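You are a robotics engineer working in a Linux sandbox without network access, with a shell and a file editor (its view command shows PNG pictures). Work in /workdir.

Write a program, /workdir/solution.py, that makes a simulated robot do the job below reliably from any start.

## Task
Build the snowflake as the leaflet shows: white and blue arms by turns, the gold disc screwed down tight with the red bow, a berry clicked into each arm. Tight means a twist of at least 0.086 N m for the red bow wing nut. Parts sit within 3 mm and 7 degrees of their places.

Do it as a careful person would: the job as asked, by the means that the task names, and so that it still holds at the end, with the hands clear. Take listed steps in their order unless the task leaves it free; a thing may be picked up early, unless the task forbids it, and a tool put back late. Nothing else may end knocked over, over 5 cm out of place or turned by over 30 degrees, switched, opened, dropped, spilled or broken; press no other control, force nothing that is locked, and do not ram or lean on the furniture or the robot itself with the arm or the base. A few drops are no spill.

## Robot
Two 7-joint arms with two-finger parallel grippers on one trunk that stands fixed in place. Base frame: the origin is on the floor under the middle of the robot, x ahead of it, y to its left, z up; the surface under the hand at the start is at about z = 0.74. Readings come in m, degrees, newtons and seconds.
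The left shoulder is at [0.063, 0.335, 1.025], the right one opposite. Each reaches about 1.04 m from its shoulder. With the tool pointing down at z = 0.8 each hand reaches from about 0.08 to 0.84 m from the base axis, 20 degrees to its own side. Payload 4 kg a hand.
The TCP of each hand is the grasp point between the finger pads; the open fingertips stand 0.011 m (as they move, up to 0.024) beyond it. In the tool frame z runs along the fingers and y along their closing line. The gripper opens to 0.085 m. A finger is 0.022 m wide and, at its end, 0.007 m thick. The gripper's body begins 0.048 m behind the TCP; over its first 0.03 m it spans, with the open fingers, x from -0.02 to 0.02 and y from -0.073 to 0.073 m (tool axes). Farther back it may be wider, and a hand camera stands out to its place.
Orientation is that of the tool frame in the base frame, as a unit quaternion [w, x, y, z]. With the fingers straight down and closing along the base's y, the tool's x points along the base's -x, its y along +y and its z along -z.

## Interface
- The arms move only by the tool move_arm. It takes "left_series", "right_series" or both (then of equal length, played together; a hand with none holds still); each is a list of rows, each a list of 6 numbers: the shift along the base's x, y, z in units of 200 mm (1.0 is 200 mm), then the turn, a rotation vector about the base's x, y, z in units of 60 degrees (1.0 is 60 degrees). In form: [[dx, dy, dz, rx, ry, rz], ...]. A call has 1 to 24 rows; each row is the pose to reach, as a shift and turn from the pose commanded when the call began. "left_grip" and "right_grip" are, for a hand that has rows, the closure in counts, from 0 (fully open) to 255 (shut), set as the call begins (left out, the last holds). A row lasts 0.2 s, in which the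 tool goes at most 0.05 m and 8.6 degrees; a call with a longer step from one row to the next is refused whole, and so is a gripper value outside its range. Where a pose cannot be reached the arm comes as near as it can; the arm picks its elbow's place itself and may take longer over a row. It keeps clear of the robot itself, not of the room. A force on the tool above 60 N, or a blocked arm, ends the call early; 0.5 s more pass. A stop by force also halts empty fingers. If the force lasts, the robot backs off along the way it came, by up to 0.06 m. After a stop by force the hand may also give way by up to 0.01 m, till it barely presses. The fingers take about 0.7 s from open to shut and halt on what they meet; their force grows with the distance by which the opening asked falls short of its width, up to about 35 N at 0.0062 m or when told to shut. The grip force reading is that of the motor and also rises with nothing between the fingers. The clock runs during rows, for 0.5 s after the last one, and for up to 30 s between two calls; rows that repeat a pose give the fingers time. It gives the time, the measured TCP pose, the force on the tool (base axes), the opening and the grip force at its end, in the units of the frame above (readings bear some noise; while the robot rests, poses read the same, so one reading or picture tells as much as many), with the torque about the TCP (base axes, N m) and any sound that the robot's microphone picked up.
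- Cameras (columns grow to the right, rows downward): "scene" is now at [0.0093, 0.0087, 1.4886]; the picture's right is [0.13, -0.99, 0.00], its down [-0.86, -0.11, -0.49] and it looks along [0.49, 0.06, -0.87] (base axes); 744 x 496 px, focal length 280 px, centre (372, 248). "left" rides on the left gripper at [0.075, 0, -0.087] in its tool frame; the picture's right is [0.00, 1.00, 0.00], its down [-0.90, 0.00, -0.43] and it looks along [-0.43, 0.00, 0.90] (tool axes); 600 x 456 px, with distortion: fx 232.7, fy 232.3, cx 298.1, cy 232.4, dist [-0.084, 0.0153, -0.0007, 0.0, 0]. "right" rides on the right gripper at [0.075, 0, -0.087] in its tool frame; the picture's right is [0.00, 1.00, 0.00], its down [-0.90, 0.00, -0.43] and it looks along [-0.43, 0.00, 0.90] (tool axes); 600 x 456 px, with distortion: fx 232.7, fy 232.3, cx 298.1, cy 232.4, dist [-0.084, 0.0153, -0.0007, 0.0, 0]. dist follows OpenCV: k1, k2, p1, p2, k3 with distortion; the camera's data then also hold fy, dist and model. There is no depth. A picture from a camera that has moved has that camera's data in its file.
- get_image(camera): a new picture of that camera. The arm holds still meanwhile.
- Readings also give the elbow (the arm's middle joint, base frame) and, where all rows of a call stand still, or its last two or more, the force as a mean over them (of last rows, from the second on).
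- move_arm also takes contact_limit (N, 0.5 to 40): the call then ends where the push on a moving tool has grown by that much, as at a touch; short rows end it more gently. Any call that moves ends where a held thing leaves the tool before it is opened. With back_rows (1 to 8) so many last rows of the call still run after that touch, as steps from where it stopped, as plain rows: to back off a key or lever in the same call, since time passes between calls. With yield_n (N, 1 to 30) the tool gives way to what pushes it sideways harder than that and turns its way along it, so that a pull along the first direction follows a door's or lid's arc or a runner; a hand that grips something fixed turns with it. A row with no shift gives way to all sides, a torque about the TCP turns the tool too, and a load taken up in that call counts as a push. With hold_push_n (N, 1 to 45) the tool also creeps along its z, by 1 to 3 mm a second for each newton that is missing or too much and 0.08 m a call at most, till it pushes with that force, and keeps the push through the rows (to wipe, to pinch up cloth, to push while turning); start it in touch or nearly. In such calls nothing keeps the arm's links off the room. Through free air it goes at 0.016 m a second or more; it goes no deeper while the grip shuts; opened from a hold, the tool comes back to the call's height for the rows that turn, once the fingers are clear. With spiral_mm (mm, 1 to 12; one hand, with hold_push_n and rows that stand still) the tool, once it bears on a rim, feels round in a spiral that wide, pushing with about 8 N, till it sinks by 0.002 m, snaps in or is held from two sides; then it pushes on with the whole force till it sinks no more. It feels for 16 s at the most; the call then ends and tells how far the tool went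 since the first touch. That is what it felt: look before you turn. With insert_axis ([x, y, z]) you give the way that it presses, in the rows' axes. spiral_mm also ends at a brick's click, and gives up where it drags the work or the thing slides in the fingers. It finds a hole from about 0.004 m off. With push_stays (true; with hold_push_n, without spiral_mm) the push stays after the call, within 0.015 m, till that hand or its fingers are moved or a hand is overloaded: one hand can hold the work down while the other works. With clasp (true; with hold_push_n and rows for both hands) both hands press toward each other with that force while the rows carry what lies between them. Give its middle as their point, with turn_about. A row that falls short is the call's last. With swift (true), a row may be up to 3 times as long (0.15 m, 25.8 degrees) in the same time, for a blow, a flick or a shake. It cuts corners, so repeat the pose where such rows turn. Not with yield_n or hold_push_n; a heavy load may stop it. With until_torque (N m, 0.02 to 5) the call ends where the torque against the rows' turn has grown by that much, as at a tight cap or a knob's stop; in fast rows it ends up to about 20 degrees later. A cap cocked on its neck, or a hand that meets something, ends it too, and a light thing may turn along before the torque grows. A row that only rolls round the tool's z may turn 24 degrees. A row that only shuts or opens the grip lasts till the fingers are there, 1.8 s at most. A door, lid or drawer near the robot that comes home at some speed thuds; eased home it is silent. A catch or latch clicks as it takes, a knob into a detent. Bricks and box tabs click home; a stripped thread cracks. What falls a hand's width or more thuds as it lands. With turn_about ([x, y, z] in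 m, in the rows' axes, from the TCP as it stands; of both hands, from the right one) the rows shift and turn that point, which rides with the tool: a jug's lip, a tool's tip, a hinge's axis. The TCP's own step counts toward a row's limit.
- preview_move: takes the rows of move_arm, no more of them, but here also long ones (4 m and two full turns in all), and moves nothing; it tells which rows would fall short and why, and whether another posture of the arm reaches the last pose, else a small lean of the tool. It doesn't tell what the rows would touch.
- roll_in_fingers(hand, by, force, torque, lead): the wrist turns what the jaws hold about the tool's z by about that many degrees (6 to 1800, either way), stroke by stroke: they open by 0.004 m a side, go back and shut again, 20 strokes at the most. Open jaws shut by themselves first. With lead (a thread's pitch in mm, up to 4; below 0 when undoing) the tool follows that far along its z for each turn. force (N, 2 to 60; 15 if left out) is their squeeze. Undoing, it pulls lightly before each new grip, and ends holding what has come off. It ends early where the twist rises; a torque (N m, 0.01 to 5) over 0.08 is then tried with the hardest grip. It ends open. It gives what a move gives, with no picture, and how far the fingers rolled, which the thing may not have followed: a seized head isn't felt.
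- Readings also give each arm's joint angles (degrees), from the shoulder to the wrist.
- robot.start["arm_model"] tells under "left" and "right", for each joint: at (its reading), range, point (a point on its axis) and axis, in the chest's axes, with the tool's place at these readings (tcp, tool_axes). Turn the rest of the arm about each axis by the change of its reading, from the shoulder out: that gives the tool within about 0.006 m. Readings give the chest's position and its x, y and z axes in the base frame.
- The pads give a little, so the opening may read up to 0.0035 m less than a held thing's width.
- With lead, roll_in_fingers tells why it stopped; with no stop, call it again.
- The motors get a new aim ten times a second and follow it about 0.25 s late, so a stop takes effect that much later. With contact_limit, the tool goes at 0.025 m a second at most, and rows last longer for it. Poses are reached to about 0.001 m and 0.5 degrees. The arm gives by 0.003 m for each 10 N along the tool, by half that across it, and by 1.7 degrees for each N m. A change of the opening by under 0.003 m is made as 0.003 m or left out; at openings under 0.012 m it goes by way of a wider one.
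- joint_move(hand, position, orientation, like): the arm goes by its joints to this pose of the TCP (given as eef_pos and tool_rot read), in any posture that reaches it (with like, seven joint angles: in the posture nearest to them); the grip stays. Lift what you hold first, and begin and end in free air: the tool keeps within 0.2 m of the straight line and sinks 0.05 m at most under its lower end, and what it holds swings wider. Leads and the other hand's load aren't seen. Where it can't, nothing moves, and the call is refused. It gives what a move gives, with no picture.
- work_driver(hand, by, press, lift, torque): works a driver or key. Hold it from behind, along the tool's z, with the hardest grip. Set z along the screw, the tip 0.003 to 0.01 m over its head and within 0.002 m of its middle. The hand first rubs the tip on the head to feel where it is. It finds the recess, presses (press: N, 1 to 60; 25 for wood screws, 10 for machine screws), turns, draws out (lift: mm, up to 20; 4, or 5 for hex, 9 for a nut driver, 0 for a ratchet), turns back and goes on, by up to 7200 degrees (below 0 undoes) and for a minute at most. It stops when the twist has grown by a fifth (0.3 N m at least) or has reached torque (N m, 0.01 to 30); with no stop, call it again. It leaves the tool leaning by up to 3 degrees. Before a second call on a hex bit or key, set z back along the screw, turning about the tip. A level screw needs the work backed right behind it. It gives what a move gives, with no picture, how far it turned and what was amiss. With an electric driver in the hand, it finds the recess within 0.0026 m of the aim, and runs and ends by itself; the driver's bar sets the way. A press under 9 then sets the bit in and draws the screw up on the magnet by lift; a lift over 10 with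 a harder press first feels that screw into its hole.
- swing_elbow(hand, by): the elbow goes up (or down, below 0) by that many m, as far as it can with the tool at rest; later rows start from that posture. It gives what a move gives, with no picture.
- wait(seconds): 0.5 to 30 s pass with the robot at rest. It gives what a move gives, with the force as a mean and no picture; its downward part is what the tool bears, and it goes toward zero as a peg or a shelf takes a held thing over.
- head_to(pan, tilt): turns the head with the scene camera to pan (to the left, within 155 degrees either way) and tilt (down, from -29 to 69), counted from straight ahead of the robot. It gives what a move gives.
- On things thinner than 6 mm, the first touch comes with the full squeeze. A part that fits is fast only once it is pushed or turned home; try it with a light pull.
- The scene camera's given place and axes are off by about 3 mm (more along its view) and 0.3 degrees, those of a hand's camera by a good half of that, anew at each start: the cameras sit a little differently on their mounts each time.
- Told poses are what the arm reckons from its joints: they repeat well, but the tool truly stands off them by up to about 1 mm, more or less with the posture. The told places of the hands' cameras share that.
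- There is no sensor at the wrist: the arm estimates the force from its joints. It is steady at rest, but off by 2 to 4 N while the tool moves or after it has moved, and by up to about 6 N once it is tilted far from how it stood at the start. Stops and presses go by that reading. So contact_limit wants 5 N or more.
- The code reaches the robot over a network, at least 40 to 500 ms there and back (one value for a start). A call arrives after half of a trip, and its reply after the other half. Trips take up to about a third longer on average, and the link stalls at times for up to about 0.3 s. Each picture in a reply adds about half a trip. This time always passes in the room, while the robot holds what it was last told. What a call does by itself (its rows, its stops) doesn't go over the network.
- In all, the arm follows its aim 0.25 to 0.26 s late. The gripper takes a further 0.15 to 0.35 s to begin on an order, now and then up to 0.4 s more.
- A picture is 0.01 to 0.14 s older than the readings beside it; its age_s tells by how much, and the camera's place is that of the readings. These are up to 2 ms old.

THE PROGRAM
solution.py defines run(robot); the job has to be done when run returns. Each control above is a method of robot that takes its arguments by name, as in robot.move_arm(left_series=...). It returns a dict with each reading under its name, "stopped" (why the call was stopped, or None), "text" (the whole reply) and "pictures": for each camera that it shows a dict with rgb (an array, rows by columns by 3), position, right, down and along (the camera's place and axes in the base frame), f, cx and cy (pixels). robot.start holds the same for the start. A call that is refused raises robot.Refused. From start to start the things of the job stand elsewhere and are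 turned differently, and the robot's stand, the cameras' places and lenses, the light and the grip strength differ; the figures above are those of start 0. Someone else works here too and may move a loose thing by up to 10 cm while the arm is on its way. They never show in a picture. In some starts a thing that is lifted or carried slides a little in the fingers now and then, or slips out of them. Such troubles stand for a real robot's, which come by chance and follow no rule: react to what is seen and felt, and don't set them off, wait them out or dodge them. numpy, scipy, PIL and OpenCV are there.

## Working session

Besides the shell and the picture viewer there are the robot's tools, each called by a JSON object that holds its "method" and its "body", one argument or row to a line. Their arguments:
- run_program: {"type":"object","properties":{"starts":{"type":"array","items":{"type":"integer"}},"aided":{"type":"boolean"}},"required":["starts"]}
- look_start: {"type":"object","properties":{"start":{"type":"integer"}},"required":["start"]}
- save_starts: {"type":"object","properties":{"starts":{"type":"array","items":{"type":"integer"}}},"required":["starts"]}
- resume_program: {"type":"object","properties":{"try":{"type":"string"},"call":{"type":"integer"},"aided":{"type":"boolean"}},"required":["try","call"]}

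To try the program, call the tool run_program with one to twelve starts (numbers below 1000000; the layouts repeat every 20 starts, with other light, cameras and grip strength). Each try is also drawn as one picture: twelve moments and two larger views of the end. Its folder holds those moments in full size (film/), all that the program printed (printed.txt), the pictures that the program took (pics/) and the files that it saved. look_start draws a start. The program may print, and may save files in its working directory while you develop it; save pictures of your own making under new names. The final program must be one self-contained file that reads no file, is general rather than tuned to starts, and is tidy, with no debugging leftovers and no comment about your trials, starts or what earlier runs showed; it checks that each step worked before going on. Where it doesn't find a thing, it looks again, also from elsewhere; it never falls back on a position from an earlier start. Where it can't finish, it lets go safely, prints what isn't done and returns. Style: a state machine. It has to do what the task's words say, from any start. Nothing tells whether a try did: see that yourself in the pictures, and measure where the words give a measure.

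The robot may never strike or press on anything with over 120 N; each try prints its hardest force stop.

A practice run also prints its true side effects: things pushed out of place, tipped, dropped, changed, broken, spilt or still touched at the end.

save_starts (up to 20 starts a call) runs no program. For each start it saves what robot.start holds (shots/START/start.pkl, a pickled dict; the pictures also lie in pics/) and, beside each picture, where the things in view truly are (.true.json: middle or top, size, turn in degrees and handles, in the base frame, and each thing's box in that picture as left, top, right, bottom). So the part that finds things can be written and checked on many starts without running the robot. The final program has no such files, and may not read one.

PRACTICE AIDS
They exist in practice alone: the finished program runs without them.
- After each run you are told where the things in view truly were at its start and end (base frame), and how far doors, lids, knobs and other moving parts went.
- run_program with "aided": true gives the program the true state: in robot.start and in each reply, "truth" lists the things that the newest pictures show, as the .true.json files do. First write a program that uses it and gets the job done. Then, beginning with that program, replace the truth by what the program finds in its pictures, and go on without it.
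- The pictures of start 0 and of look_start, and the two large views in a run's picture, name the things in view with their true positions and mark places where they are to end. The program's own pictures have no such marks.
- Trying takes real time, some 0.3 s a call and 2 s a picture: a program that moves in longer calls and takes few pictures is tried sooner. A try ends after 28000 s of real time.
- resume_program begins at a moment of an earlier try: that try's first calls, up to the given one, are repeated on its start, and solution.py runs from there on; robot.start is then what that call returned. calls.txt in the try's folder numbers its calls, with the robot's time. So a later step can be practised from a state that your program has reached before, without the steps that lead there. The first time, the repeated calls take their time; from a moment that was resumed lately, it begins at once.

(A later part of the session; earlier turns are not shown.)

```bash
cd /workdir && cat src/j_job.py
```

```text
# ---------------------------------------------------------------- the job

State = Enum("State", "LOCATE CALIBRATE SEARCH CHOOSE APPROACH PICK PLACE FASTEN ALIGN INSPECT RECOVER FINISH DONE")


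class Job:
    """The state machine. Each state is the method of its name, which returns the next state."""
    MOST_SETBACKS = 40
    MOST_STEPS = 600

    def __init__(self, robot):
        self.robot = robot
        readings = dict(robot.start)
        self.hands = [Hand(robot, name, readings) for name in ("left", "right")]
        self.pilot = Pilot(self.hands)
        self.bench = self.skills = None
        self.hand = self.hands[0]       # the one at work
        self.plan = NO_PLAN
        self.looks = 0                  # close looks at the thing that is to be picked
        self.lost_at = None
        self.given_up = []              # the kinds that a whole search did not turn up
        self.astray = []                # the built-in parts that the last look did not show in their places
        self.calibrated = self.inspected = False

    def run(self):
        state, setbacks = State.LOCATE, 0
        for step in range(self.MOST_STEPS + 5):
            try:
                state = getattr(self, state.name.lower())()
            except (Setback, self.robot.Refused) as setback:
                print(f"{state.name.lower()}: {setback}")
                setbacks += 1
                state = State.DONE if state is State.FINISH else State.RECOVER
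            if state is State.DONE:
                break
            if setbacks >= self.MOST_SETBACKS or step >= self.MOST_STEPS:
                state = State.FINISH
        self.report()

    def locate(self):
        """Parks the hands and finds the board and the leaflet with the head's camera."""
        for hand in sorted(self.hands, key=lambda hand: -hand.pose[1, 3] * hand.side):
            self.pilot.park(hand)
        found = leaflet = None
        for pan, tilt in ((0, 52), (0, 42), (0, 62), (-20, 52), (20, 52)):
            self.hand.call("head_to", pan=pan, tilt=tilt)
            view = View(self.robot.get_image(camera="scene")["pictures"]["scene"])
            found = find_board(view) or found
            leaflet = find_leaflet(view, found[0]) if found else None
            if leaflet is not None:
                break
        if found is None:
            print("The work board with the hub is not to be seen.")
            return State.FINISH
        self.bench = self.pilot.bench = Bench(*found, leaflet)
        self.skills = Skills(self.bench, self.pilot)
        return State.CALIBRATE

    def calibrate(self):
        """Each hand looks at the hub from three sides. That tells where the hub and the camera truly are."""
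        bench, hubs = self.bench, []
        for self.hand in self.hands:
            hand, rows, sights, yaws = self.hand, [], [], []
            for yaw in (-80, 0, 80, 40, -40):
                over = bench.hub[:3, 3] + UP * 64 * MM
                self.pilot.go(hand, placed(pointing_down(hand.easy_yaw(over) + yaw), over), 0.085)
                view = hand.look()
                starts = [bench.hub @ shift(x * MM, y * MM) for x, y in product(range(-10, 11, 5), repeat=2)]
                hub = best_fit([view], HUB, starts, (4, 4, 3, 0.5, 0.5, 3))
                if hub.good(0.6, 0.5):
                    rows.append(np.c_[np.eye(3)[:, :2], view.tool[:3, :3]])
                    sights.append(hub.pose[:3, 3] - UP * bench.hub[2, 3])
                    yaws.append(heading(hub.pose[:3, 0]))
                if len(rows) == 3:
                    break
            if len(rows) < 2:
                raise Setback(f"the {hand.name} hand's camera does not find the hub")
            solution = np.linalg.lstsq(np.vstack(rows), np.concatenate(sights), rcond=None)[0]
            hand.mount_error += solution[2:]
            bench.hub = flat(*solution[:2], bench.hub[2, 3], np.mean(yaws))
            hubs.append(solution[:2])
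            self.survey(hand)
        bench.board = placed(bench.hub, [*np.mean(hubs, 0), bench.board[2, 3]])
        self.calibrated = True
        return State.CHOOSE

    def survey(self, hand):
        """Looks over the hand's half of the table from high up."""
        self.bench.board = placed(self.bench.hub, self.bench.hub[:3, 3] - UP * HUB_TOP)
        for x, y in ((-0.09, 0.12), (0.0, 0.33)):
            self.look_from(hand, placed(pointing_down(180, 10), apply(self.bench.board, [x, y * hand.side, 0.27])))

    def look_from(self, hand, pose):
        self.hand = hand
        self.pilot.go(hand, pose, 0.085)
        view = hand.look()
        self.bench.observe(view)
        return view

    def look_at(self, point, height, yaws=(0, -70, 70, -130, 130)):
        """Looks at a place from above, with whichever hand and from whichever side is the easiest."""
        relief, leaflet, views = self.bench.relief(Pilot.MARGIN), Relief(0.0).add(self.bench.leaflet_pieces()), []
        for hand, (rank, yaw), x, y in product(self.hands, enumerate(yaws), (0, -0.05, -0.1), (0, -0.09, 0.09)):
            pose = placed(pointing_down(hand.easy_yaw(point) + yaw), [point[0] + x, point[1] + y, TABLE_Z + height])
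            if relief.room(apply(pose, hand_cloud(0.085))) > Pilot.MARGIN:
                blocked = leaflet.room(np.linspace((pose @ hand.mount)[:3, 3], point, 20)[:-2]) < 0
                cost = rank + 20 * abs(x) + 40 * abs(y) + 10 * blocked + 2 * apart(point, hand.aim[:3, 3])
                views.append((cost + hand.strain(pose), hand, pose))
        cost, hand, pose = min(views, key=lambda view: view[0], default=(np.inf, None, None))
        return self.look_from(hand, pose) if np.isfinite(cost) else None

    def examine(self, thing, view):
        """Adds a second picture of a thing to one just taken, with the hand rolled to a side."""
        hand, relief = self.hand, self.bench.relief(Pilot.MARGIN)
        asides = [hand.aim @ turn("z", angle) for angle in (55, -55)]
        asides = [pose for pose in asides if relief.room(apply(pose, hand_cloud(hand.gap))) > Pilot.MARGIN]
        for pose in sorted(asides, key=lambda pose: hand.strain(pose) + hand.path_strain(line(hand.aim, pose))):
            if self.pilot.fly(hand, pose, None):
                return self.bench.revise(thing, [view, hand.look()])

    def search(self):
        """Looks for missing parts: where one was lost, all over the table, beside the leaflet, then from lower down."""
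        bench = self.bench
        looks = [] if self.lost_at is None else [partial(self.look_at, self.lost_at, 0.15)]
        looks += [partial(self.survey, hand) for hand in sorted(self.hands, key=lambda hand: hand is not self.hand)]
        if bench.leaflet is not None:
            beside = ((-0.03, 0.23, (90, 45)), (-0.11, 0.14, (0, 70, -70)), (-0.03, -0.23, (-90, -45)))
            looks += [partial(self.look_at, apply(bench.board @ bench.leaflet, [x, y, 0]), 0.13, yaws)
                      for x, y, yaws in beside]
        for yaws in ((0, -70, 70), (-90, 90)):
            looks += [partial(self.look_at, apply(bench.board, [x, y, 0]), 0.16, yaws)
                      for y in (-0.54, -0.36, -0.18, 0, 0.18, 0.36, 0.54) for x in (-0.06, 0.14)]
        for look in looks:
            look()
            if set(bench.missing()) <= set(self.given_up):
                break
        self.lost_at, self.given_up = None, bench.missing()
        return State.CHOOSE

    def next_kind(self):
        """The kind of part that comes next in the leaflet."""
        return next((kind for kind in COUNTS if self.bench.wanted(kind)), None)

    def to_fasten(self):
        """The key of a bow or berry that is in its place but not yet fast."""
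        return next((key for key, thing in self.bench.built.items()
                     if thing.kind in FASTENED and not thing.fast and thing.troubles < 5), None)

    def to_align(self):
        """The key of an arm with a berry that has been dragged out of line with its slot."""
        built = self.bench.built
        return next((key for key, thing in built.items() if key[0] == "arm" and ("berry", key[1]) in built
                     and abs(self.bench.out_of_line(key)) > 1.3 * MM and thing.troubles < 2), None)

    def choose(self):
        bench, kind = self.bench, self.next_kind()
        if not set(bench.missing()) <= set(self.given_up):
            return State.SEARCH
        if self.to_fasten():
            return State.FASTEN
        if kind is None or not bench.of_kind(kind):
            return State.ALIGN if self.to_align() else State.FINISH if self.inspected else State.INSPECT
        things = bench.of_kind(kind)
        self.plan, self.looks = next_move(bench, self.hands, kind, things), 0
        if self.plan.thing:
            return State.APPROACH
        thing = min(obstacles(bench, kind, things) + things, key=lambda thing: thing.troubles)
        view = self.look_at(thing.position, 0.085, np.roll((0, -70, 70, -130, 130), -thing.troubles))
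        if view and thing in bench.loose:
            bench.update_leaflet(view)
            self.examine(thing, view)
        thing.troubles += 1
        if thing.troubles > 2:
            bench.forget_around(thing)
            raise Setback(f"there is no way to take the {NAMES[thing.kind]}")
        return State.CHOOSE

    def approach(self):
        """Hovers over the thing, looks at it closely and plans anew, till the plan stays much as it is."""
        old, self.hand, kind = self.plan, self.plan.hand, self.next_kind()
        self.pilot.go(old.hand, old.grasp.backed(HOVER), old.grasp.opening)
        view = old.hand.look()
        if old.thing in self.bench.observe(view):
            self.examine(old.thing, view)
        elif old.thing in self.bench.loose:
            self.bench.loose.remove(old.thing)
        if old.thing not in self.bench.loose:
            self.lost_at = old.thing.position
            return State.CHOOSE
        things = [old.thing] if old.thing.kind == kind else self.bench.of_kind(kind)
        self.plan, self.looks = next_move(self.bench, self.hands, kind, things), self.looks + 1
        if self.plan.thing is None or self.looks > 6:
            raise Setback(f"there is no way to take the {NAMES[old.thing.kind]}")
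        same = self.plan.hand is old.hand and close_to(self.plan.grasp.tool, old.grasp.tool, 25 * MM, 85)
        return State.PICK if self.plan.thing is old.thing and (same or self.looks >= 3) else State.APPROACH

    def pick(self):
        self.hand, self.lost_at = self.plan.hand, self.plan.thing.position
        self.skills.pick(self.plan)
        return State.PLACE

    def place(self):
        plan = self.plan
        self.lost_at, self.inspected = plan.place[:3, 3], False
        if plan.key is None:
            self.skills.lay(self.hand, plan.place)
        else:
            getattr(self.skills, f"build_{plan.key[0]}")(self.hand, plan.key, plan.place)
        self.plan = NO_PLAN
        return State.CHOOSE

    def work_on(self, key, skill):
        """Has the hand that gets at it best use a skill on a built-in part."""
        def effort(hand):
            over = placed(pointing_down(hand.easy_yaw(thing.position)), thing.position + UP * 30 * MM)
            return hand.strain(over) + 3 * apart(hand.aim[:3, 3], thing.position)

        thing = self.bench.built[key]
        thing.troubles += 1
        self.hand, self.inspected = min(self.hands, key=effort), False
        skill(self.hand, key)
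        return State.CHOOSE

    def fasten(self):
        key = self.to_fasten()
        return self.work_on(key, getattr(self.skills, f"fasten_{key[0]}"))

    def align(self):
        return self.work_on(self.to_align(), self.skills.align_arm)

    def inspect(self):
        """Looks at the snowflake once more, from several sides. A berry that is gone is looked for again."""
        bench = self.bench
        self.inspected, self.astray = True, list(bench.built)
        for yaws in ((0, -70, 70), (-110, -70), (110, 70)):
            view = self.astray and self.look_at(bench.hub[:3, 3], 0.13, yaws)
            for key in list(self.astray) if view else ():
                pose, seat = self.skills.sight(view, bench.built[key].kind, key)
                if pose is not None and close_to(pose, seat, 3 * MM, 7 if key[0] == "arm" else 360):
                    self.astray.remove(key)
        for key in [key for key in self.astray if key[0] == "berry"]:
            self.astray.remove(key)
            del bench.built[key]
        return State.CHOOSE

    def recover(self):
        """Gets the hand clear. A part that it still holds is tried again, or else laid down."""
        hand, plan = self.hand, self.plan
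        hand.ease_off()
        hand.aim = hand.pose
        if hand.load is None and hand.aim[2, 3] < Pilot.FLOOR + 30 * MM:
            hand.grip(plan.grasp.opening if plan.grasp else 53 * MM)
        if plan.grasp and plan.grasp.slanted:
            hand.rise(RUN_IN, plan.grasp.way(hand.aim))
        hand.rise(max(0.0, Pilot.FLOOR + HOVER - hand.aim[2, 3]))
        if not self.calibrated:
            return State.CALIBRATE if self.bench else State.LOCATE
        if plan.thing:
            plan.thing.troubles += 1
            self.bench.failed.append(plan)
        view, held = hand.look(), None
        try:
            held = hand.load and held_thing(hand, view)
        except Setback:
            self.lost_at, hand.load = hand.pose[:3, 3], None
        self.bench.observe(view, held)
        if held is None:
            self.plan = NO_PLAN
            return State.CHOOSE
        thing = hand.load.thing
        thing.pose = held.pose
        hand.load.misses += 1
        pick = Plan(0.0, thing, hand, replace(hand.load.grasp, tool=view.tool))
        planner = Planner(self.bench, [hand], thing)
        building = planner.building([pick]) if plan.key and hand.load.misses % 3 else NO_PLAN
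        self.plan = building if building.thing else planner.laying([pick])
        if self.plan.thing is None:
            self.plan = plan
        return State.PLACE

    def finish(self):
        """Lets go of what is held, low over the table, and parks the hands."""
        for hand in self.hands:
            if hand.load:
                hand.sink(hand.pose[2, 3] - TABLE_Z, 6)
                self.skills.release(hand)
        for hand in sorted(self.hands, key=lambda hand: hand is not self.hand):
            self.pilot.park(hand)
        return State.DONE

    def report(self):
        built = self.bench.built if self.bench else {}
        kinds = [thing.kind for thing in built.values()]
        undone = [f"{count - kinds.count(kind)} x {NAMES[kind]} not built in"
                  for kind, count in COUNTS.items() if kinds.count(kind) < count]
        undone += [f"a {NAMES[thing.kind]} is not fast" for thing in built.values()
                   if thing.kind in FASTENED and not thing.fast]
        undone += [f"a {NAMES[built[key].kind]} is out of place" for key in self.astray if key in built]
        print("Not done: " + "; ".join(undone) + "." if undone else "The snowflake is built.")


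def run(robot):
    Job(robot).run()
```

```bash
cd /workdir && cat lg.sh sm.sh build.sh; W=190 ./lg.sh 045_start180 90 170 | head -120
```

```text
#!/bin/bash
# lg.sh run t0 t1 [grep -v pattern]
awk -v a=$2 -v b=$3 '$1>=a && $1<=b' /workdir/runs/$1*/log.txt | grep -v "${4:-flew\|CHOOSE}" | sed -e 's/  */ /g' -e 's/stopped in row [0-9]* ([a-z]* hand): the force on the tool changed.*far along[^h]*/CONTACT /' -e 's/\[ /[/g' | cut -c1-${W:-210}
#!/bin/bash
# one line per pick: what was planned, how it went
python3 - "$@" <<'P'
import sys,re,glob
for run in sys.argv[1:]:
    print('==',run); plan=''; out=[]; looks=0
    for l in open(glob.glob(f'/workdir/runs/{run}*')[0]+'/log.txt'):
        l=re.sub(r'\s+',' ',l).replace('[ ','[').strip(); t=l.split(' ')[0]
        m=re.search(r'plan (\w+) \[(.*?)\] ypr\[(.*?)\] d\S+ (\w+) cost (\S+) g(\S+) key (.*?) tool .*? ypr\[(.*?)\] place \[(.*?)\]',l)
        r=lambda s:','.join(str(round(float(x))) for x in s.split()[:2])
        if m: plan=f"{m[1][:3]}@{r(m[2])} {m[4][0]} c{m[5]} g{m[6]} t{r(m[8]).split(',')[1]} ->{m[7][-2] if m[7]!='None' else 'LAY'+r(m[9])}"
        if ' PICK' in l: out.append(f'\n{t[:-2]} {plan}')
        if ' FASTEN' in l: out.append(f'\n{t[:-2]} FASTEN')
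        for w in ('SEARCH','INSPECT','swing','repose','cannot','ADOPT'):
            if ' '+w in l: out.append(w)
        if '**' in l: out.append(l[l.index('**'):][:90])
        m=re.search(r'push \S+ \d+ N (\w+) .* peak \[(.*)\]',l)
        if m: out.append(f"push {m[1]} {max(map(int,m[2].split(',')))}N")
    print(' '.join(out))
P
#!/bin/bash
# ./build.sh            -> the real program
# ./build.sh x/dbg.py   -> the program with a development wrapper appended (its run() wins)
cd /workdir
cat src/[a-z]_*.py "$@" > solution.py
python3 -m py_compile solution.py && wc -l solution.py
 90.4 grip 45.0 -> 44.4 1.6
 91.9 look 13 call 56 left [363.9 387.7 822.5] ypr[6.6 -0.2 -179.8] gap 0.0444
 91.9 held [-2.5 0.4 15.5] ypr[179.8 0.6 -179.9] m 0.94 [0.98 0.44]
 91.9 PLACE call 56 cpu 18
 91.9 cannot follow left [129. -31. 131. 131. 43. 35. -38.] [446.5 -0.1 812. ] ypr[179.8 -0.6 -179.9] left hand would fall short: row 21, 22, 23, 24 (row 21: joint 1 at its end (1 is at the 
 91.9 cannot follow left [129. -31. 131. 131. 43. 35. -38.] [446.5 -0.1 812. ] ypr[179.8 -0.6 -179.9] left hand would fall short: row 19, 20, 21, 22, 23, 24 (row 19: joint 1 at its end (1 is
 91.9 swing
 94.0 cannot follow left [140. -26. 148. 131. 29. 30. -22.] [446.5 -0.1 812. ] ypr[179.8 -0.6 -179.9] left hand would fall short: row 21, 22, 23, 24 (row 21: joint 1 at its end (1 is at the 
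 94.0 cannot follow left [140. -26. 148. 131. 29. 30. -22.] [446.5 -0.1 812. ] ypr[179.8 -0.6 -179.9] left hand would fall short: row 19, 20, 21, 22, 23, 24 (row 19: joint 1 at its end (1 is
 96.9 repose left [109. -7. 130. 111. 6. 65. 19.]
 96.9 cannot follow left [109. -7. 130. 111. 6. 65. 19.] [446.5 -0.1 812. ] ypr[179.8 -0.6 -179.9] left hand would fall short: row 22, 23, 24 (row 22: joint 1 at its end (1 is at the shoulde
 104.0 ** place: the left hand fell short: its pose was not reached
 104.0 RECOVER call 68 cpu 18
 107.1 look 14 call 71 left [268.1 97.6 885.9] ypr[-140.8 0.5 -179.3] gap 0.0444
 107.1 held [-2.3 0.4 15. ] ypr[179.9 0.2 -180. ] m 0.88 [0.88 0.75]
 107.1 saw blu[346, -113, 767]t0 ber[423, -81, 757]t91 ber[478, -49, 757]t89 missing ['white']
 107.1 PLACE call 71 cpu 20
 107.1 swing
 110.7 cannot follow left [175. -26. 114. 126. 34. 47. 57.] [446.6 -0.1 811.5] ypr[179.9 -0.2 -180. ] left hand would fall short: row 6, 7, 8, 9, 10 (row 6: joint 1 at its end (1 is at the s
 110.7 cannot follow left [175. -26. 114. 126. 34. 47. 57.] [446.6 -0.1 811.5] ypr[179.9 -0.2 -180. ] left hand would fall short: row 4, 5, 6, 7, 8, 9, 10, 11, 12, 13, 14 (row 4: joint 1 at 
 110.7 swing
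 111.8 cannot follow left [175. -26. 114. 126. 34. 47. 57.] [446.6 -0.1 811.5] ypr[179.9 -0.2 -180. ] left hand would fall short: row 6, 7, 8, 9, 10 (row 6: joint 1 at its end (1 is at the s
 111.8 cannot follow left [175. -26. 114. 126. 34. 47. 57.] [446.6 -0.1 811.5] ypr[179.9 -0.2 -180. ] left hand would fall short: row 4, 5, 6, 7, 8, 9, 10, 11, 12, 13, 14 (row 4: joint 1 at 
 117.5 repose left [109. -6. 130. 111. 5. 65. 19.]
 117.5 cannot follow left [109. -6. 130. 111. 5. 65. 19.] [446.6 -0.1 811.5] ypr[179.9 -0.2 -180. ] left hand would fall short: row 22, 23, 24 (row 22: joint 1 at its end (1 is at the should
 124.6 ** place: the left hand fell short: its pose was not reached
 124.6 RECOVER call 84 cpu 20
 127.6 look 15 call 87 left [271.3 99.9 888. ] ypr[-139.4 0.1 179.5] gap 0.0444
 127.6 held [-2.3 0.4 15. ] ypr[180. 0.2 179.8] m 0.91 [0.9 1. ]
 127.6 saw blu[346, -113, 767]t0 ber[423, -81, 757]t91 ber[477, -49, 757]t89 missing ['white']
 127.6 PLACE call 87 cpu 21
 127.6 swing
 131.0 cannot follow left [174. -28. 112. 125. 35. 50. 56.] [446.6 -0.2 811.5] ypr[-180. -0.2 179.8] left hand would fall short: row 6, 7, 8, 9, 10 (row 6: joint 1 at its end (1 is at the sh
 131.0 cannot follow left [174. -28. 112. 125. 35. 50. 56.] [446.6 -0.2 811.5] ypr[-180. -0.2 179.8] left hand would fall short: row 5, 6, 7, 8, 9, 10, 11, 12, 13, 14 (row 5: joint 1 at its 
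 131.0 swing
 132.2 cannot follow left [175. -26. 115. 125. 32. 48. 59.] [446.6 -0.2 811.5] ypr[-180. -0.2 179.8] left hand would fall short: row 6, 7, 8, 9, 10 (row 6: joint 1 at its end (1 is at the sh
 132.2 cannot follow left [175. -26. 115. 125. 32. 48. 59.] [446.6 -0.2 811.5] ypr[-180. -0.2 179.8] left hand would fall short: row 5, 6, 7, 8, 9, 10, 11, 12, 13, 14 (row 5: joint 1 at its 
 137.7 repose left [103. -7. 124. 112. 6. 65. 18.]
 137.7 cannot follow left [103. -7. 124. 112. 6. 65. 18.] [446.6 -0.2 811.5] ypr[-180. -0.2 179.8] left hand would fall short: row 22, 23, 24 (row 22: joint 1 at its end (1 is at the shoulde
 145.0 ** place: the left hand fell short: its pose was not reached
 145.0 RECOVER call 100 cpu 22
 148.1 look 16 call 103 left [269.6 95.2 885.7] ypr[-142. -0.3 -179.2] gap 0.0444
 148.1 held [-2.2 0.4 14.9] ypr[180. 0.1 180. ] m 0.89 [0.9 0.75]
 148.1 saw blu[346, -113, 767]t0 ber[422, -81, 757]t91 ber[477, -49, 757]t89 missing ['white']
 148.1 PLACE call 103 cpu 24
 148.1 swing
 152.7 cannot follow left [174. -27. 113. 126. 34. 47. 59.] [291.1 -165.2 806.9] ypr[-30. -0.1 180. ] left hand would fall short: row 4, 5, 6, 7, 8, 9, 10, 11, 12, 13, 14, 15, 16, 17, 18, 19
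 152.7 cannot follow left [174. -27. 113. 126. 34. 47. 59.] [291.1 -165.2 806.9] ypr[-30. -0.1 180. ] left hand would fall short: row 4, 5, 6, 7, 8, 9, 10, 11, 12, 13, 14, 15, 16, 17, 18, 19
 152.7 cannot follow left [174. -27. 113. 126. 34. 47. 59.] [291.1 -165.2 806.9] ypr[-30. -0.1 180. ] left hand would fall short: row 2, 3, 4, 5, 6, 7, 8, 9, 10, 11, 12, 13, 14, 15, 16, 17, 
 152.7 swing
 153.9 cannot follow left [174. -27. 113. 126. 34. 47. 59.] [291.1 -165.2 806.9] ypr[-30. -0.1 180. ] left hand would fall short: row 4, 5, 6, 7, 8, 9, 10, 11, 12, 13, 14, 15, 16, 17, 18, 19
 153.9 cannot follow left [174. -27. 113. 126. 34. 47. 59.] [291.1 -165.2 806.9] ypr[-30. -0.1 180. ] left hand would fall short: row 4, 5, 6, 7, 8, 9, 10, 11, 12, 13, 14, 15, 16, 17, 18, 19
 153.9 cannot follow left [174. -27. 113. 126. 34. 47. 59.] [291.1 -165.2 806.9] ypr[-30. -0.1 180. ] left hand would fall short: row 2, 3, 4, 5, 6, 7, 8, 9, 10, 11, 12, 13, 14, 15, 16, 17, 
 159.8 repose left [108. -6. 129. 112. 5. 64. 19.]
 159.8 cannot follow left [108. -6. 129. 112. 5. 64. 19.] [291.1 -165.2 806.9] ypr[-30. -0.1 180. ] left hand would fall short: row 14, 15, 16, 17, 18, 19, 20, 21 (row 14: joint 1 at its end
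 166.7 look 17 call 119 left [292.7 -165.3 806.8] ypr[-30. -0.5 -179.9] gap 0.0444
 166.7 held [-2.4 0.4 15.2] ypr[179.9 0.5 -179.7] m 0.92 [0.94 0.69]
 169.0 sink 26.3 of 27.6 [0.8 0.9 2.1] None 
```

```bash
cd /workdir && cat src/g_plan.py
```

```text
# ---------------------------------------------------------------- choosing hand, grasp and place

@dataclass
class Grasp:
    tool: np.ndarray
    opening: float
    squeezes: tuple         # the openings to ask for, one after the other
    widths: tuple           # the least and the most that the opening reads with the thing held
    cost: float = 0.0
    builds: bool = False    # the thing can be built in with this grasp
    true: bool = True       # the thing keeps its attitude as the fingers close
    reserve: float = 0.0    # by how much the hand may stay higher, where it has no room
    span: float = 0.0       # the width of a foam part before the fingers squash it
    slanted: bool = False   # the hand comes and goes along its fingers, not from above
    ride: float = 0.0       # by how much the thing rides up between the closing pads

    def way(self, tool):
        return -tool[:3, 2] if self.slanted else UP

    def backed(self, distance):
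        """The tool's pose on its way to the grasp."""
        return shift(*self.way(self.tool) * distance) @ self.tool


def holding(point, orientation, in_tool):
    """The pose of that orientation which has a point at the place in_tool, given in mm."""
    return placed(orientation, point - orientation[:3, :3] @ in_tool * MM)


def arm_grasps(pose):
    """Lightly across the ends of the long branches; else across the tail or the short branches."""
    for yaw, cost in ((0, 0.0), (180, 1.0)):
        for lean, high in ((0, 6), (0, 9), (0, 12), (0, 15), (-14, 8), (14, 8)):
            tool = holding(apply(pose, [0, 0, (high - 20) * MM]), pose @ pointing_down(yaw, lean), [0, 0, 20])
            for opening in (57, 53):
                extra = abs(lean) / 10 + (high - 6) / 4 + (57 - opening) / 4
                yield Grasp(tool, opening * MM, (48 * MM, 45 * MM), (38 * MM, 49 * MM), cost + extra, True,
                            span=ARM_SPAN)
    for yaw, (x, span), high in product((0, 180), ((-24 * MM, 16 * MM), (31 * MM, 37 * MM)), (8, 14)):
        tool = pose @ shift(x, 0, high * MM) @ pointing_down(yaw)
        yield Grasp(tool, span + 9 * MM, (span - 9 * MM,), (span - 8.5 * MM, span + 2 * MM), 3 + high / 10, span=span)


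def disc_grasps(pose):
    for yaw in range(0, 360, 20):
        for lean in (0, -12, 12):
            tool = holding(apply(pose, [0, 0, (9 + abs(lean) / 10) * MM]), pose @ pointing_down(yaw, lean), [0, 0, 20])
            yield Grasp(tool, 42 * MM, (26 * MM,), (27 * MM, 33 * MM), abs(lean) / 8, True)


def bow_grasps(pose):
    """By the wings' ends, from above or from a side to turn it over; else across the knot."""
    middle = apply(pose, [0, 0, BOW_HEIGHT / 2])
    by_wings = dict(opening=53 * MM, squeezes=(39 * MM,), widths=(40.3 * MM, 44.5 * MM))
    level = turn("z", heading(pose[:3, 0]))
    level = turn_onto(level[:3, 0], pose[:3, 0]) @ level
    if tilt_of(pose) < 40:
        for yaw in (90, -90):
            for depth in (19.3, 21.3):
                tool = holding(middle, pose @ pointing_down(yaw), [0, 0, depth])
                yield Grasp(tool, cost=(depth - 19.3) / 2, builds=True, **by_wings)
    for yaw, lean in product((90, -90), (-25, 0, 25, 40, 50)):
        tool = holding(middle, level @ pointing_down(yaw, lean), [-0.11 * lean, 0, 19.3])
        yield Grasp(tool, cost=1.0, reserve=7 * MM, **by_wings)
    for yaw, lean, offset in product((0, 180), (0, -15, 15), (0, -6, 6)):
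        tool = holding(middle, (pose if tilt_of(pose) < 40 else level) @ pointing_down(yaw, lean), [offset, 0, 20.5])
        yield Grasp(tool, 23 * MM, (10 * MM,), (11.3 * MM, 17 * MM), 2 + abs(lean) / 10 + abs(offset) / 8)


def berry_grasps(pose):
    """By the ball: along the stem if it stands or lies dipped; else from above or aslant, to lay it down anew."""
    ball = pose[:3, 3]
    by_ball = dict(opening=24 * MM, squeezes=(12 * MM,), widths=(13.8 * MM, 18 * MM))
    if tilt_of(pose) < 30:
        for yaw in range(0, 360, 20):
            for lean in (0, -18, 18):
                tool = holding(ball, pointing_down(yaw, lean), [-0.3 * lean, 0, 19.5 + abs(lean) / 25])
                yield Grasp(tool, cost=abs(lean) / 15, builds=True, **by_ball)
        return
    azimuth = heading(-pose[:3, 2])
    if tilt_of(pose) < 90 - RESTING_DIP / 2:
        tool = holding(ball, pointing_down(azimuth + 180, 55), [-5.8, 0, 20.2])
        yield Grasp(tool, builds=True, ride=1.4 * MM, **by_ball)
    for yaw, way in ((azimuth + 180, 1), (azimuth, -1)):
        for offset in (3, 0, -4, -7):
            for lean in (0, -15, 15):
                tool = holding(ball, pointing_down(yaw, lean), [way * offset, 0, 20])
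                yield Grasp(tool, cost=(1 - way) / 4 + (3 - offset) / 8 + abs(lean) / 10, reserve=7 * MM, **by_ball)
    for yaw in range(0, 360, 10):
        across = np.vstack([apply(pose, piece) - ball for piece in BERRY.pieces]) @ pointing_down(yaw)[:3, 1] / MM
        middle = (across.max() + across.min()) / 2
        anyhow = dict(opening=(np.ptp(across) + 8) * MM, squeezes=(12 * MM,), widths=(13.5 * MM, 29 * MM), true=False)
        for offset, lean in ((0, 0), (-4, 0), (4, 0), (-7, 0), (7, 0), (-8.5, 0), (3, -20), (-3, 20)):
            tool = holding(ball, pointing_down(yaw, lean), [offset, -middle, 19])
            yield Grasp(tool, cost=3 + abs(offset) / 5 + abs(lean) / 20 + (offset < -8), reserve=6 * MM, **anyhow)
        tool = holding(ball, pointing_down(yaw, 55), [-5.8, -middle, 20.2])
        yield Grasp(tool, cost=9, reserve=3 * MM, slanted=True, **anyhow)


GRASPS = {"white": arm_grasps, "blue": arm_grasps, "disc": disc_grasps, "bow": bow_grasps, "berry": berry_grasps}


def places_of(bench, kind):
    """The poses in which a kind of part may be built in, each with its key. Only an arm's turn matters."""
    yaws = [0] if kind in SLOTS else range(0, 360, 20)
    return [(home @ turn("z", yaw), key) for key, home in bench.homes(kind).items() for yaw in yaws]


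def lies_in(thing, bench, key):
    """Whether a loose thing lies where a part, or the fingers that bring it, have to go."""
    points = np.vstack(thing.pieces)
    if key[0] == "arm":
        x, y, _ = apply(inverse(bench.slot(key[1])), points).T
        return bool(np.any((x > -50 * MM) & (x < 56 * MM) & (abs(y) < np.where(x < 20 * MM, 46 * MM, 27 * MM))))
    middle = apply(bench.slot(key[1]), [ARM_HOLE, 0, 0]) if key[0] == "berry" else bench.hub[:3, 3]
    near = np.hypot(*(points - middle)[:, :2].T) < (25 if key[0] == "berry" else 42) * MM
    return bool(np.any(near & (points[:, 2] > bench.hub[2, 3] + 3 * MM)))


def obstacles(bench, kind, things):
    """The fewest loose things that have to give way, so that one of these things of a kind can be built in."""
    return min(([thing for thing in bench.loose if lies_in(thing, bench, key) and [thing] != things]
                for key in bench.homes(kind)), key=len)


def attitudes(thing, true):
    """How a thing may be laid down, if its grasp holds it true: (pose at release, pose at rest, cost)."""
    if thing.kind in SLOTS:
        return [(shift(z=ARM_THICK),) * 2 + (0.0,)]
    if thing.kind == "disc":
        return [(np.eye(4),) * 2 + (0.0,)]
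    if thing.kind == "bow":
        def rolled(angle):
            height = BOW_HEIGHT / 2 * (1 + 0.4 * abs(np.sin(np.radians(angle * 2))))
            return shift(z=height) @ turn("x", angle) @ shift(z=-BOW_HEIGHT / 2)

        return [(rolled(rest + short), rolled(rest), abs(short) / 10)
                for rest in (0, 90, -90) for short in (0, 15, -15)]
    if tilt_of(thing.pose) < 30:
        return [(shift(z=STEM_TIP),) * 2 + (0.0,)]
    ball = [0, 0, BALL_RADIUS + 0.5 * MM]
    dip = min(90 - tilt_of(thing.pose), RESTING_DIP)
    options = [(lying(ball, 0, dip), lying(ball, 0, 0), 0.0)]
    return options + [(lying(ball, 0, RESTING_DIP + 2), lying(ball, 0, RESTING_DIP), 0.0)] * true


@dataclass
class Plan:
    cost: float
    thing: Thing = None
    hand: Hand = None
    grasp: Grasp = None
    place: np.ndarray = None        # the thing's pose at release
    key: tuple = None               # its place in the snowflake; None if it is only laid down


NO_PLAN = Plan(np.inf)


def cheapest(plans):
    return min(plans, key=lambda plan: plan.cost, default=NO_PLAN)


class Planner:
    """Weighs the ways to move one thing, by the arms' postures and the room that the hands have."""
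    CLEAR = 0.5 * MM
    DROPS = {"white": 1 * MM, "blue": 1 * MM, "disc": 1 * MM, "bow": 6 * MM, "berry": 4.5 * MM}
    SPOTS_X = np.arange(-0.09, 0.125, 0.035)        # where a thing may be laid down, seen from the hub
    SPOTS_Y = (0.165, 0.2, 0.235, 0.27, 0.305, 0.44, 0.48)

    def __init__(self, bench, hands, thing):
        self.bench, self.hands, self.thing = bench, hands, thing
        self.reliefs = [bench.relief(margin * MM, thing) for margin in (1.5, 3.0, 5.5)]
        self.unrest = thing.troubles + max(0, thing.layings - 2)
        self.chance = np.random.default_rng(self.unrest)
        self.home_strains = {}

    def whim(self):
        """A cost by chance, so that what has not worked is tried in another way."""
        return self.unrest * self.chance.random()

    def rooms(self, tool, grasp):
        """The room under the hand at each margin. Slanted fingers may reach into a side of the leaflet's stand."""
        cloud, over_foot = apply(tool, hand_cloud(grasp.opening, np.mean(grasp.widths))), np.inf
        if grasp.slanted:
            inside = self.bench.in_leaflet(cloud)
            over_foot = cloud[inside, 2].min(initial=np.inf) - TABLE_Z - LEAFLET_FOOT
            cloud = np.vstack([cloud[~inside], cloud + grasp.way(tool) * RUN_IN])
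        return np.minimum([relief.room(cloud) for relief in self.reliefs], over_foot)

    def crowding(self, tool, grasp, drop=0.0):
        """The cost of the room that the hand lacks, and by how much it has to stay higher."""
        rooms = self.rooms(tool, grasp)
        higher = max(0.0, self.CLEAR - rooms[0])
        if higher > drop:
            return np.inf, 0.0
        return 1.2 * np.sum(rooms + higher < self.CLEAR / 2) + higher / (2 * MM), higher

    def picks(self, builds):
        """The possible picks as plans without a place, the cheapest first."""
        plans = []
        for grasp in GRASPS[self.thing.kind](self.thing.pose):
            if grasp.builds or not builds:
                crowding, higher = self.crowding(grasp.tool, grasp, grasp.reserve)
                grasp.tool = shift(z=higher) @ grasp.tool
                cost = grasp.cost + crowding + (higher / (2 * MM)) ** 3 + 2 * self.whim()
                for hand in self.hands if np.isfinite(cost) else ():
                    way = 3 * np.linalg.norm((grasp.tool - hand.aim)[:3, 3])
                    swing = np.linalg.norm(turn_between(grasp.tool, hand.aim)) / 300
                    again = 2 * sum(old.hand is hand and close_to(old.grasp.tool, grasp.tool, 12 * MM, 10)
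                                    for old in self.bench.failed)
                    plans.append(Plan(cost + way + swing + again + hand.strain(grasp.tool), self.thing, hand, grasp))
        return sorted((plan for plan in plans if np.isfinite(plan.cost)), key=lambda plan: plan.cost)

    def placing(self, pick, options):
        """Completes a pick with the best of the options, each a (cost, pose, key)."""
        from_thing = inverse(self.thing.pose) @ pick.grasp.tool
        best = NO_PLAN
        for cost, pose, key in options:
            if pick.cost + cost >= best.cost:
                continue
            cost += pick.cost + pick.hand.strain(pose @ from_thing)
            if cost < best.cost:
                crowding, higher = self.crowding(pose @ from_thing, pick.grasp, self.DROPS[self.thing.kind])
                place = pose if key else shift(z=higher) @ pose
                best = cheapest([best, Plan(cost + crowding, self.thing, pick.hand, pick.grasp, place, key)])
        return best

    def building(self, picks=None):
        """The best way to build the thing in at once."""
        bench, kind = self.bench, self.thing.kind
        taken = {key for key in bench.homes(kind) for thing in bench.loose
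                 if thing is not self.thing and lies_in(thing, bench, key)}
        options = [(0.0, pose, key) for pose, key in places_of(bench, kind) if key not in taken]
        best = NO_PLAN
        for pick in picks or self.picks(builds=True):
            if pick.cost < best.cost:
                best = cheapest([best, self.placing(pick, options)])
        return best

    def laying(self, picks=None):
        """The best way to lay the thing down in the clear, so that it can be built in from there."""
        best, options = NO_PLAN, {}
        for pick in picks or self.picks(builds=False):
            true = pick.grasp.true
            if true not in options:
                options[true] = self.clear_places(true)
            if options[true] and pick.cost + options[true][0][0] < best.cost:
                best = cheapest([best, self.placing(pick, options[true])])
        return best

    def clear_places(self, true):
        """The options for laying the thing down, the cheapest first."""
        bench, kind = self.bench, self.thing.kind
        wide = bench.relief(22 * MM, self.thing)
        options = []
        for x, y, side in product(self.SPOTS_X, self.SPOTS_Y, (1, -1)):
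            spot = apply(bench.board, [x, y * side, 0])
            spot[2] = bench.levels(spot, 0.0)[0]
            for yaw, (release, rest, cost) in product(range(0, 360, 30), attitudes(self.thing, true)):
                there = Thing(kind, flat(*spot, yaw) @ rest)
                points = apply(there.pose, CLOUDS[kind])
                from_hub = np.hypot(*(points - bench.hub[:3, 3]).T[:2]).min()
                if np.all(abs(wide.at(points) - spot[2]) < MM) and from_hub > 0.135:
                    cost += 3 * apart(spot, self.thing.position) + (y > 0.4) + self.onward(there) + self.whim()
                    options.append((cost, flat(*spot, yaw) @ release, None))
        return sorted(options, key=lambda option: option[0])

    def onward(self, thing):
        """Roughly what it would cost to build a thing in from where it lies."""
        best = 12 + 20 * apart(thing.position, self.bench.hub[:3, 3])
        grasps = (grasp for grasp in GRASPS[thing.kind](thing.pose) if grasp.cost <= 1)
        for index, grasp in enumerate(takewhile(lambda grasp: grasp.builds, grasps)):
            for hand in self.hands:
                if (hand, index) not in self.home_strains:
                    from_thing = inverse(thing.pose) @ grasp.tool
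                    self.home_strains[hand, index] = min(
                        hand.strain(pose @ from_thing) for pose, _ in places_of(self.bench, thing.kind))
                cost = grasp.cost + self.home_strains[hand, index]
                if cost < best:
                    cost += hand.strain(grasp.tool)
                    best = min(best, cost + self.crowding(grasp.tool, grasp)[0]) if cost < best else best
        return best


def next_move(bench, hands, kind, things):
    """What to do next to get one of these things of a kind built in."""
    planners = [Planner(bench, hands, thing) for thing in things]
    best = cheapest(planner.building() for planner in planners)
    patience = 3 * best.thing.layings if best.thing else 0
    if best.cost < 7 + patience:
        return best
    planners = [Planner(bench, hands, thing) for thing in obstacles(bench, kind, things)] or planners
    for planner in sorted(planners, key=lambda planner: cheapest(planner.picks(builds=False)).cost):
        plan = planner.laying()
        if np.isfinite(plan.cost):
            return plan if plan.cost + 2 + patience < best.cost else best
    return best
```

```bash
cd /workdir && cat x/dbg.py | head -150; grep -n "joint_move\|swing" runs/045_start180*/calls.txt | cut -c1-300 | head -30
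```

```text
# ---- development wrapper
import pickle, time, traceback, sys, warnings; warnings.simplefilter('ignore')
np.set_printoptions(precision=3, suppress=True, linewidth=200)
_log=open('log.txt','w'); _S={'job':None,'n':0,'views':[]}
def desc(P): return '%s ypr%s'%((P[:3,3]*1000).round(1),Rotation.from_matrix(P[:3,:3]).as_euler('ZYX',degrees=True).round(1))
def L(*a):
    j=_S['job']; print('%6.1f'%(j.hands[0].readings['clock'] if j else 0),*a,file=_log,flush=True)
def wrap_(cls,name,after=None,before=None):
    f=getattr(cls,name) if cls else globals()[name]
    def g(*a,**k):
        if before: before(*a,**k)
        r=f(*a,**k)
        if after: after(r,*a,**k)
        return r
    if cls: setattr(cls,name,g)
    else: globals()[name]=g
def pdesc(p): return 'none' if not p.thing else f"{p.thing.kind} {desc(p.thing.pose)} d{p.thing.distance:.2f} {p.hand.name} cost {p.cost:.1f} g{p.grasp.cost:.1f} key {p.key} tool {desc(p.grasp.tool)} place {desc(p.place)}"
def _look(v,h):
    _S['views'].append(dict({k:x for k,x in v.__dict__.items() if k not in('rgb','channels','fingers')},name=h.name,gap=h.gap,call=_S['n']))
    L('  look',len(_S['views'])-1,'call',_S['n'],h.name,desc(v.tool),'gap',h.gap)
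wrap_(Hand,'look',_look)
def _state(n):
    def b(j): _S['job']=j; L(n.upper(),'call',_S['n'],'cpu %.0f'%time.process_time())
    return b
for st in State:
    if st.name!='DONE': wrap_(Job,st.name.lower(),before=_state(st.name))
wrap_(None,'next_move',lambda r,*a:L('  plan',pdesc(r)))
wrap_(None,'held_thing',lambda r,h,v,*a,**k:L('   held',desc(inverse(v.tool)@r.pose),'m %.2f'%_S['fit'].match,np.round(_S['fit'].matches,2)))
def _fit(r,*a,**k): _S['fit']=r
wrap_(None,'fit',_fit); wrap_(None,'best_fit',_fit)
wrap_(Skills,'seat',lambda r,s,v,key,*a:L('   seat',key,desc(r),'m %.2f seen %.2f'%(_S['fit'].match,_S['fit'].seen)))
wrap_(Hand,'sink',lambda r,h,d,f,*a,**k:L('   sink %.1f of %.1f'%(r*1e3,d*1e3),h.reading('force'),h.readings['stopped'],h.heard))
wrap_(Hand,'push',lambda r,h,d,f:L('   push %.1f %d N'%(d*1e3,f),r,desc(h.pose),'peak',_S.get('peak')),lambda h,*a:_S.update(peak=[]))
wrap_(Bench,'revise',lambda r,b,t,v:L('   revised',t.kind,desc(t.pose),'t%.0f'%tilt_of(t.pose),'m %.2f'%_S['again'].match,np.round(_S['again'].matches,2)))
wrap_(Finder,'again',lambda r,*a:_S.update(again=r))
wrap_(Hand,'follow',lambda r,h,*a,**k:_S.get('peak',[]).append(round(float(h.reading('force')[2]))))
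wrap_(Hand,'can_follow',lambda r,h,p:r or L('   cannot follow',h.name,np.degrees(h.joints).round(),desc(p[-1]),_S['last']['text'][:150]))
wrap_(Skills,'sight',lambda r,s,v,kind,key:L('   sight',key,None if r[0] is None else desc(inverse(r[1])@r[0]),'m %.2f seen %.2f'%(_S['fit'].match,_S['fit'].seen)))
wrap_(Bench,'adopt',lambda r,b,t:r and L('   ADOPT',t.kind,desc(t.pose)))
wrap_(None,'standing_berry',_fit)
wrap_(Hand,'grip',lambda r,h,g:L('   grip %.1f -> %.1f'%(g*1e3,r*1e3),h.reading('grip_force')))
wrap_(Hand,'repose',lambda r,h:L('   repose',h.name,np.degrees(h.joints).round()))
wrap_(Pilot,'fly',lambda r,p,h,g,*a,**k:L('   flew',h.name,desc(h.pose),np.degrees(h.joints).round()))
wrap_(Bench,'observe',lambda r,b,*a:L('   saw',' '.join(f"{t.kind[:3]}{(t.position*1e3).round().astype(int).tolist()}t{tilt_of(t.pose):.0f}" for t in r),'missing',b.missing()))
class Counting:
    def __init__(s,r): s.r=r; s.start=r.start; s.Refused=r.Refused
    def __getattr__(s,n):
        def f(**k):
            _S['n']+=1
            _S['last']=r=getattr(s.r,n)(**k)
            if n=='swing_elbow': L('   swing')
            if n=='get_image' and 'truth' in r: _S.setdefault('truths',[]).append((_S['n'],len(_S['views']),r['truth']))
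            return r
        return f
_print=print
def print(*a,**k):
    if 'file' not in k: L('**',*a); a=('%.0f'%_S['job'].hands[0].readings['clock'],)+tuple(str(x)[:110] for x in a)
    _print(*a,**k)
def judge(robot):
    if 'truth' not in robot.start: return
    robot.head_to(pan=0,tilt=55); T=robot.get_image(camera='scene').get('truth')
    pickle.dump((robot.start['truth'],T),open('truth.pkl','wb'))
def run(robot):
    try: Job(Counting(robot)).run(); judge(robot)
    except Exception: L(traceback.format_exc()); _print(traceback.format_exc()[-900:])
    b=_S['job'].bench; _print('cpu %.0f'%time.process_time()); pickle.dump((b.board,b.leaflet),open('bench.pkl','wb'))
    pickle.dump(_S['views'],open('views.pkl','wb')); pickle.dump(_S.get('truths'),open('truths.pkl','wb'))
59:59 94.0 s swing_elbow
71:71 110.7 s swing_elbow
74:74 111.8 s swing_elbow
86:86 131.0 s swing_elbow
89:89 132.2 s swing_elbow
101:101 152.7 s swing_elbow
105:105 153.9 s swing_elbow
588:588 787.8 s swing_elbow
692:692 928.6 s swing_elbow
795:795 1096.2 s swing_elbow
846:846 1162.3 s swing_elbow
871:871 1201.0 s swing_elbow
```

```bash
cd /workdir && grep -c "repose" runs/04[2-5]_*/log.txt | grep -v ":0"; grep -h "repose" runs/0[34]*/log.txt | sed -e 's/  */ /g' | cut -c1-100 | head -60; W=170 ./lg.sh 045_start180 60 92 xxxx
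```

```text
runs/044_start167/log.txt:1
runs/044_start169/log.txt:3
runs/045_start180/log.txt:4
1246.0 repose left [126. -5. 149. 111. 3. 64. 22.]
1162.0 repose right [-26. 5. -4. 110. 0. 65. 22.]
2770.8 repose right [-16. 5. 6. 110. -1. 65. 23.]
3358.9 repose right [-17. 5. 6. 110. -1. 65. 23.]
3674.1 repose right [-18. 5. 5. 110. -0. 65. 23.]
 96.9 repose left [109. -7. 130. 111. 6. 65. 19.]
 117.5 repose left [109. -6. 130. 111. 5. 65. 19.]
 137.7 repose left [103. -7. 124. 112. 6. 65. 18.]
 159.8 repose left [108. -6. 129. 112. 5. 64. 19.]
 65.2 flew right [289.2 -119.9 1018.7] ypr[-0.2 -10.1 -180. ] [25. -2. -24. 114. 8. 61. -53.]
 65.2 look 8 call 37 right [290. -119.7 1018.9] ypr[-0.2 -10.3 -180. ] gap 0.0853
 65.2 saw whi[359, -233, 767]t0 whi[359, 166, 767]t0 blu[347, -113, 767]t0 blu[359, 237, 767]t0 blu[319, -333, 758]t1 dis[482, -189, 749]t0 bow[502, -262, 749]t0 ber[500,
 69.8 flew right [379. -330.2 1019. ] ypr[-0.2 -10.1 -180. ] [6. -4. 5. 116. 0. 57. -0.]
 69.8 look 9 call 40 right [379.7 -329.6 1019.1] ypr[-0.2 -10.3 -180. ] gap 0.0853
 69.8 saw whi[360, -234, 767]t0 whi[359, 166, 767]t0 blu[320, -329, 767]t0 blu[347, -113, 767]t0 dis[481, -188, 749]t0 bow[503, -262, 749]t0 ber[476, -46, 757]t91 ber[423
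 69.8 CHOOSE call 40 cpu 16
 69.8 plan white [365. 386.8 766.9] ypr[-173.4 0.4 -0.1] d0.36 left cost 2.5 g0.0 key ('arm', 0) tool [365. 386.8 772.9] ypr[6.6 -0.4 -179.9] place [448.8 0.2 767. ] ypr[
 69.8 APPROACH call 40 cpu 16
 74.3 flew right [360.2 -450.1 999.4] ypr[0.1 -0.2 -179.8] [-6. 5. 18. 111. -2. 64. 25.]
 77.3 flew left [365.1 386.4 822.4] ypr[6.5 -0.5 180. ] [130. -31. 132. 131. 43. 34. -38.]
 77.3 look 10 call 45 left [367.3 387.2 822.5] ypr[6.5 -0.7 -179.9] gap 0.0573
 77.3 saw whi[363, 387, 758]t0 whi[359, 169, 767]t0 blu[359, 238, 767]t0 ber[499, 272, 757]t90 ber[459, 378, 748]t72 missing []
 81.7 flew left [364.9 386.4 822.5] ypr[61.7 -0.3 179.8] [140. -26. 147. 131. 30. 30. -78.]
 81.7 look 11 call 48 left [366.2 387.6 822.4] ypr[61.6 -0.6 179.7] gap 0.0573
 81.7 revised white [362.3 387.5 757.5] ypr[-173.3 -0.1 -0.2] t0 m 0.98 [0.99 0.91]
 81.7 plan white [362.3 387.5 757.5] ypr[-173.3 -0.1 -0.2] d0.17 left cost 4.3 g2.2 key ('arm', 0) tool [362.3 387.4 772.5] ypr[6.7 0.1 -179.8] place [448.8 0.2 767. ] yp
 81.7 PICK call 48 cpu 18
 85.6 flew left [362.3 386.5 800.4] ypr[6.4 0.2 -179.9] [133. -34. 136. 132. 48. 31. -42.]
 87.8 sink 28.5 of 28.0 [-0.6 0.3 -0.3] None 
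 87.8 look 12 call 52 left [364.1 387.9 772.1] ypr[6.6 -0.2 -179.8] gap 0.0573
 89.2 grip 48.0 -> 48.9 0.4
 90.4 grip 45.0 -> 44.4 1.6
 91.9 look 13 call 56 left [363.9 387.7 822.5] ypr[6.6 -0.2 -179.8] gap 0.0444
 91.9 held [-2.5 0.4 15.5] ypr[179.8 0.6 -179.9] m 0.94 [0.98 0.44]
 91.9 PLACE call 56 cpu 18
 91.9 cannot follow left [129. -31. 131. 131. 43. 35. -38.] [446.5 -0.1 812. ] ypr[179.8 -0.6 -179.9] left hand would fall short: row 21, 22, 23, 24 (row 21: joint 1 at i
 91.9 cannot follow left [129. -31. 131. 131. 43. 35. -38.] [446.5 -0.1 812. ] ypr[179.8 -0.6 -179.9] left hand would fall short: row 19, 20, 21, 22, 23, 24 (row 19: join
 91.9 swing
```

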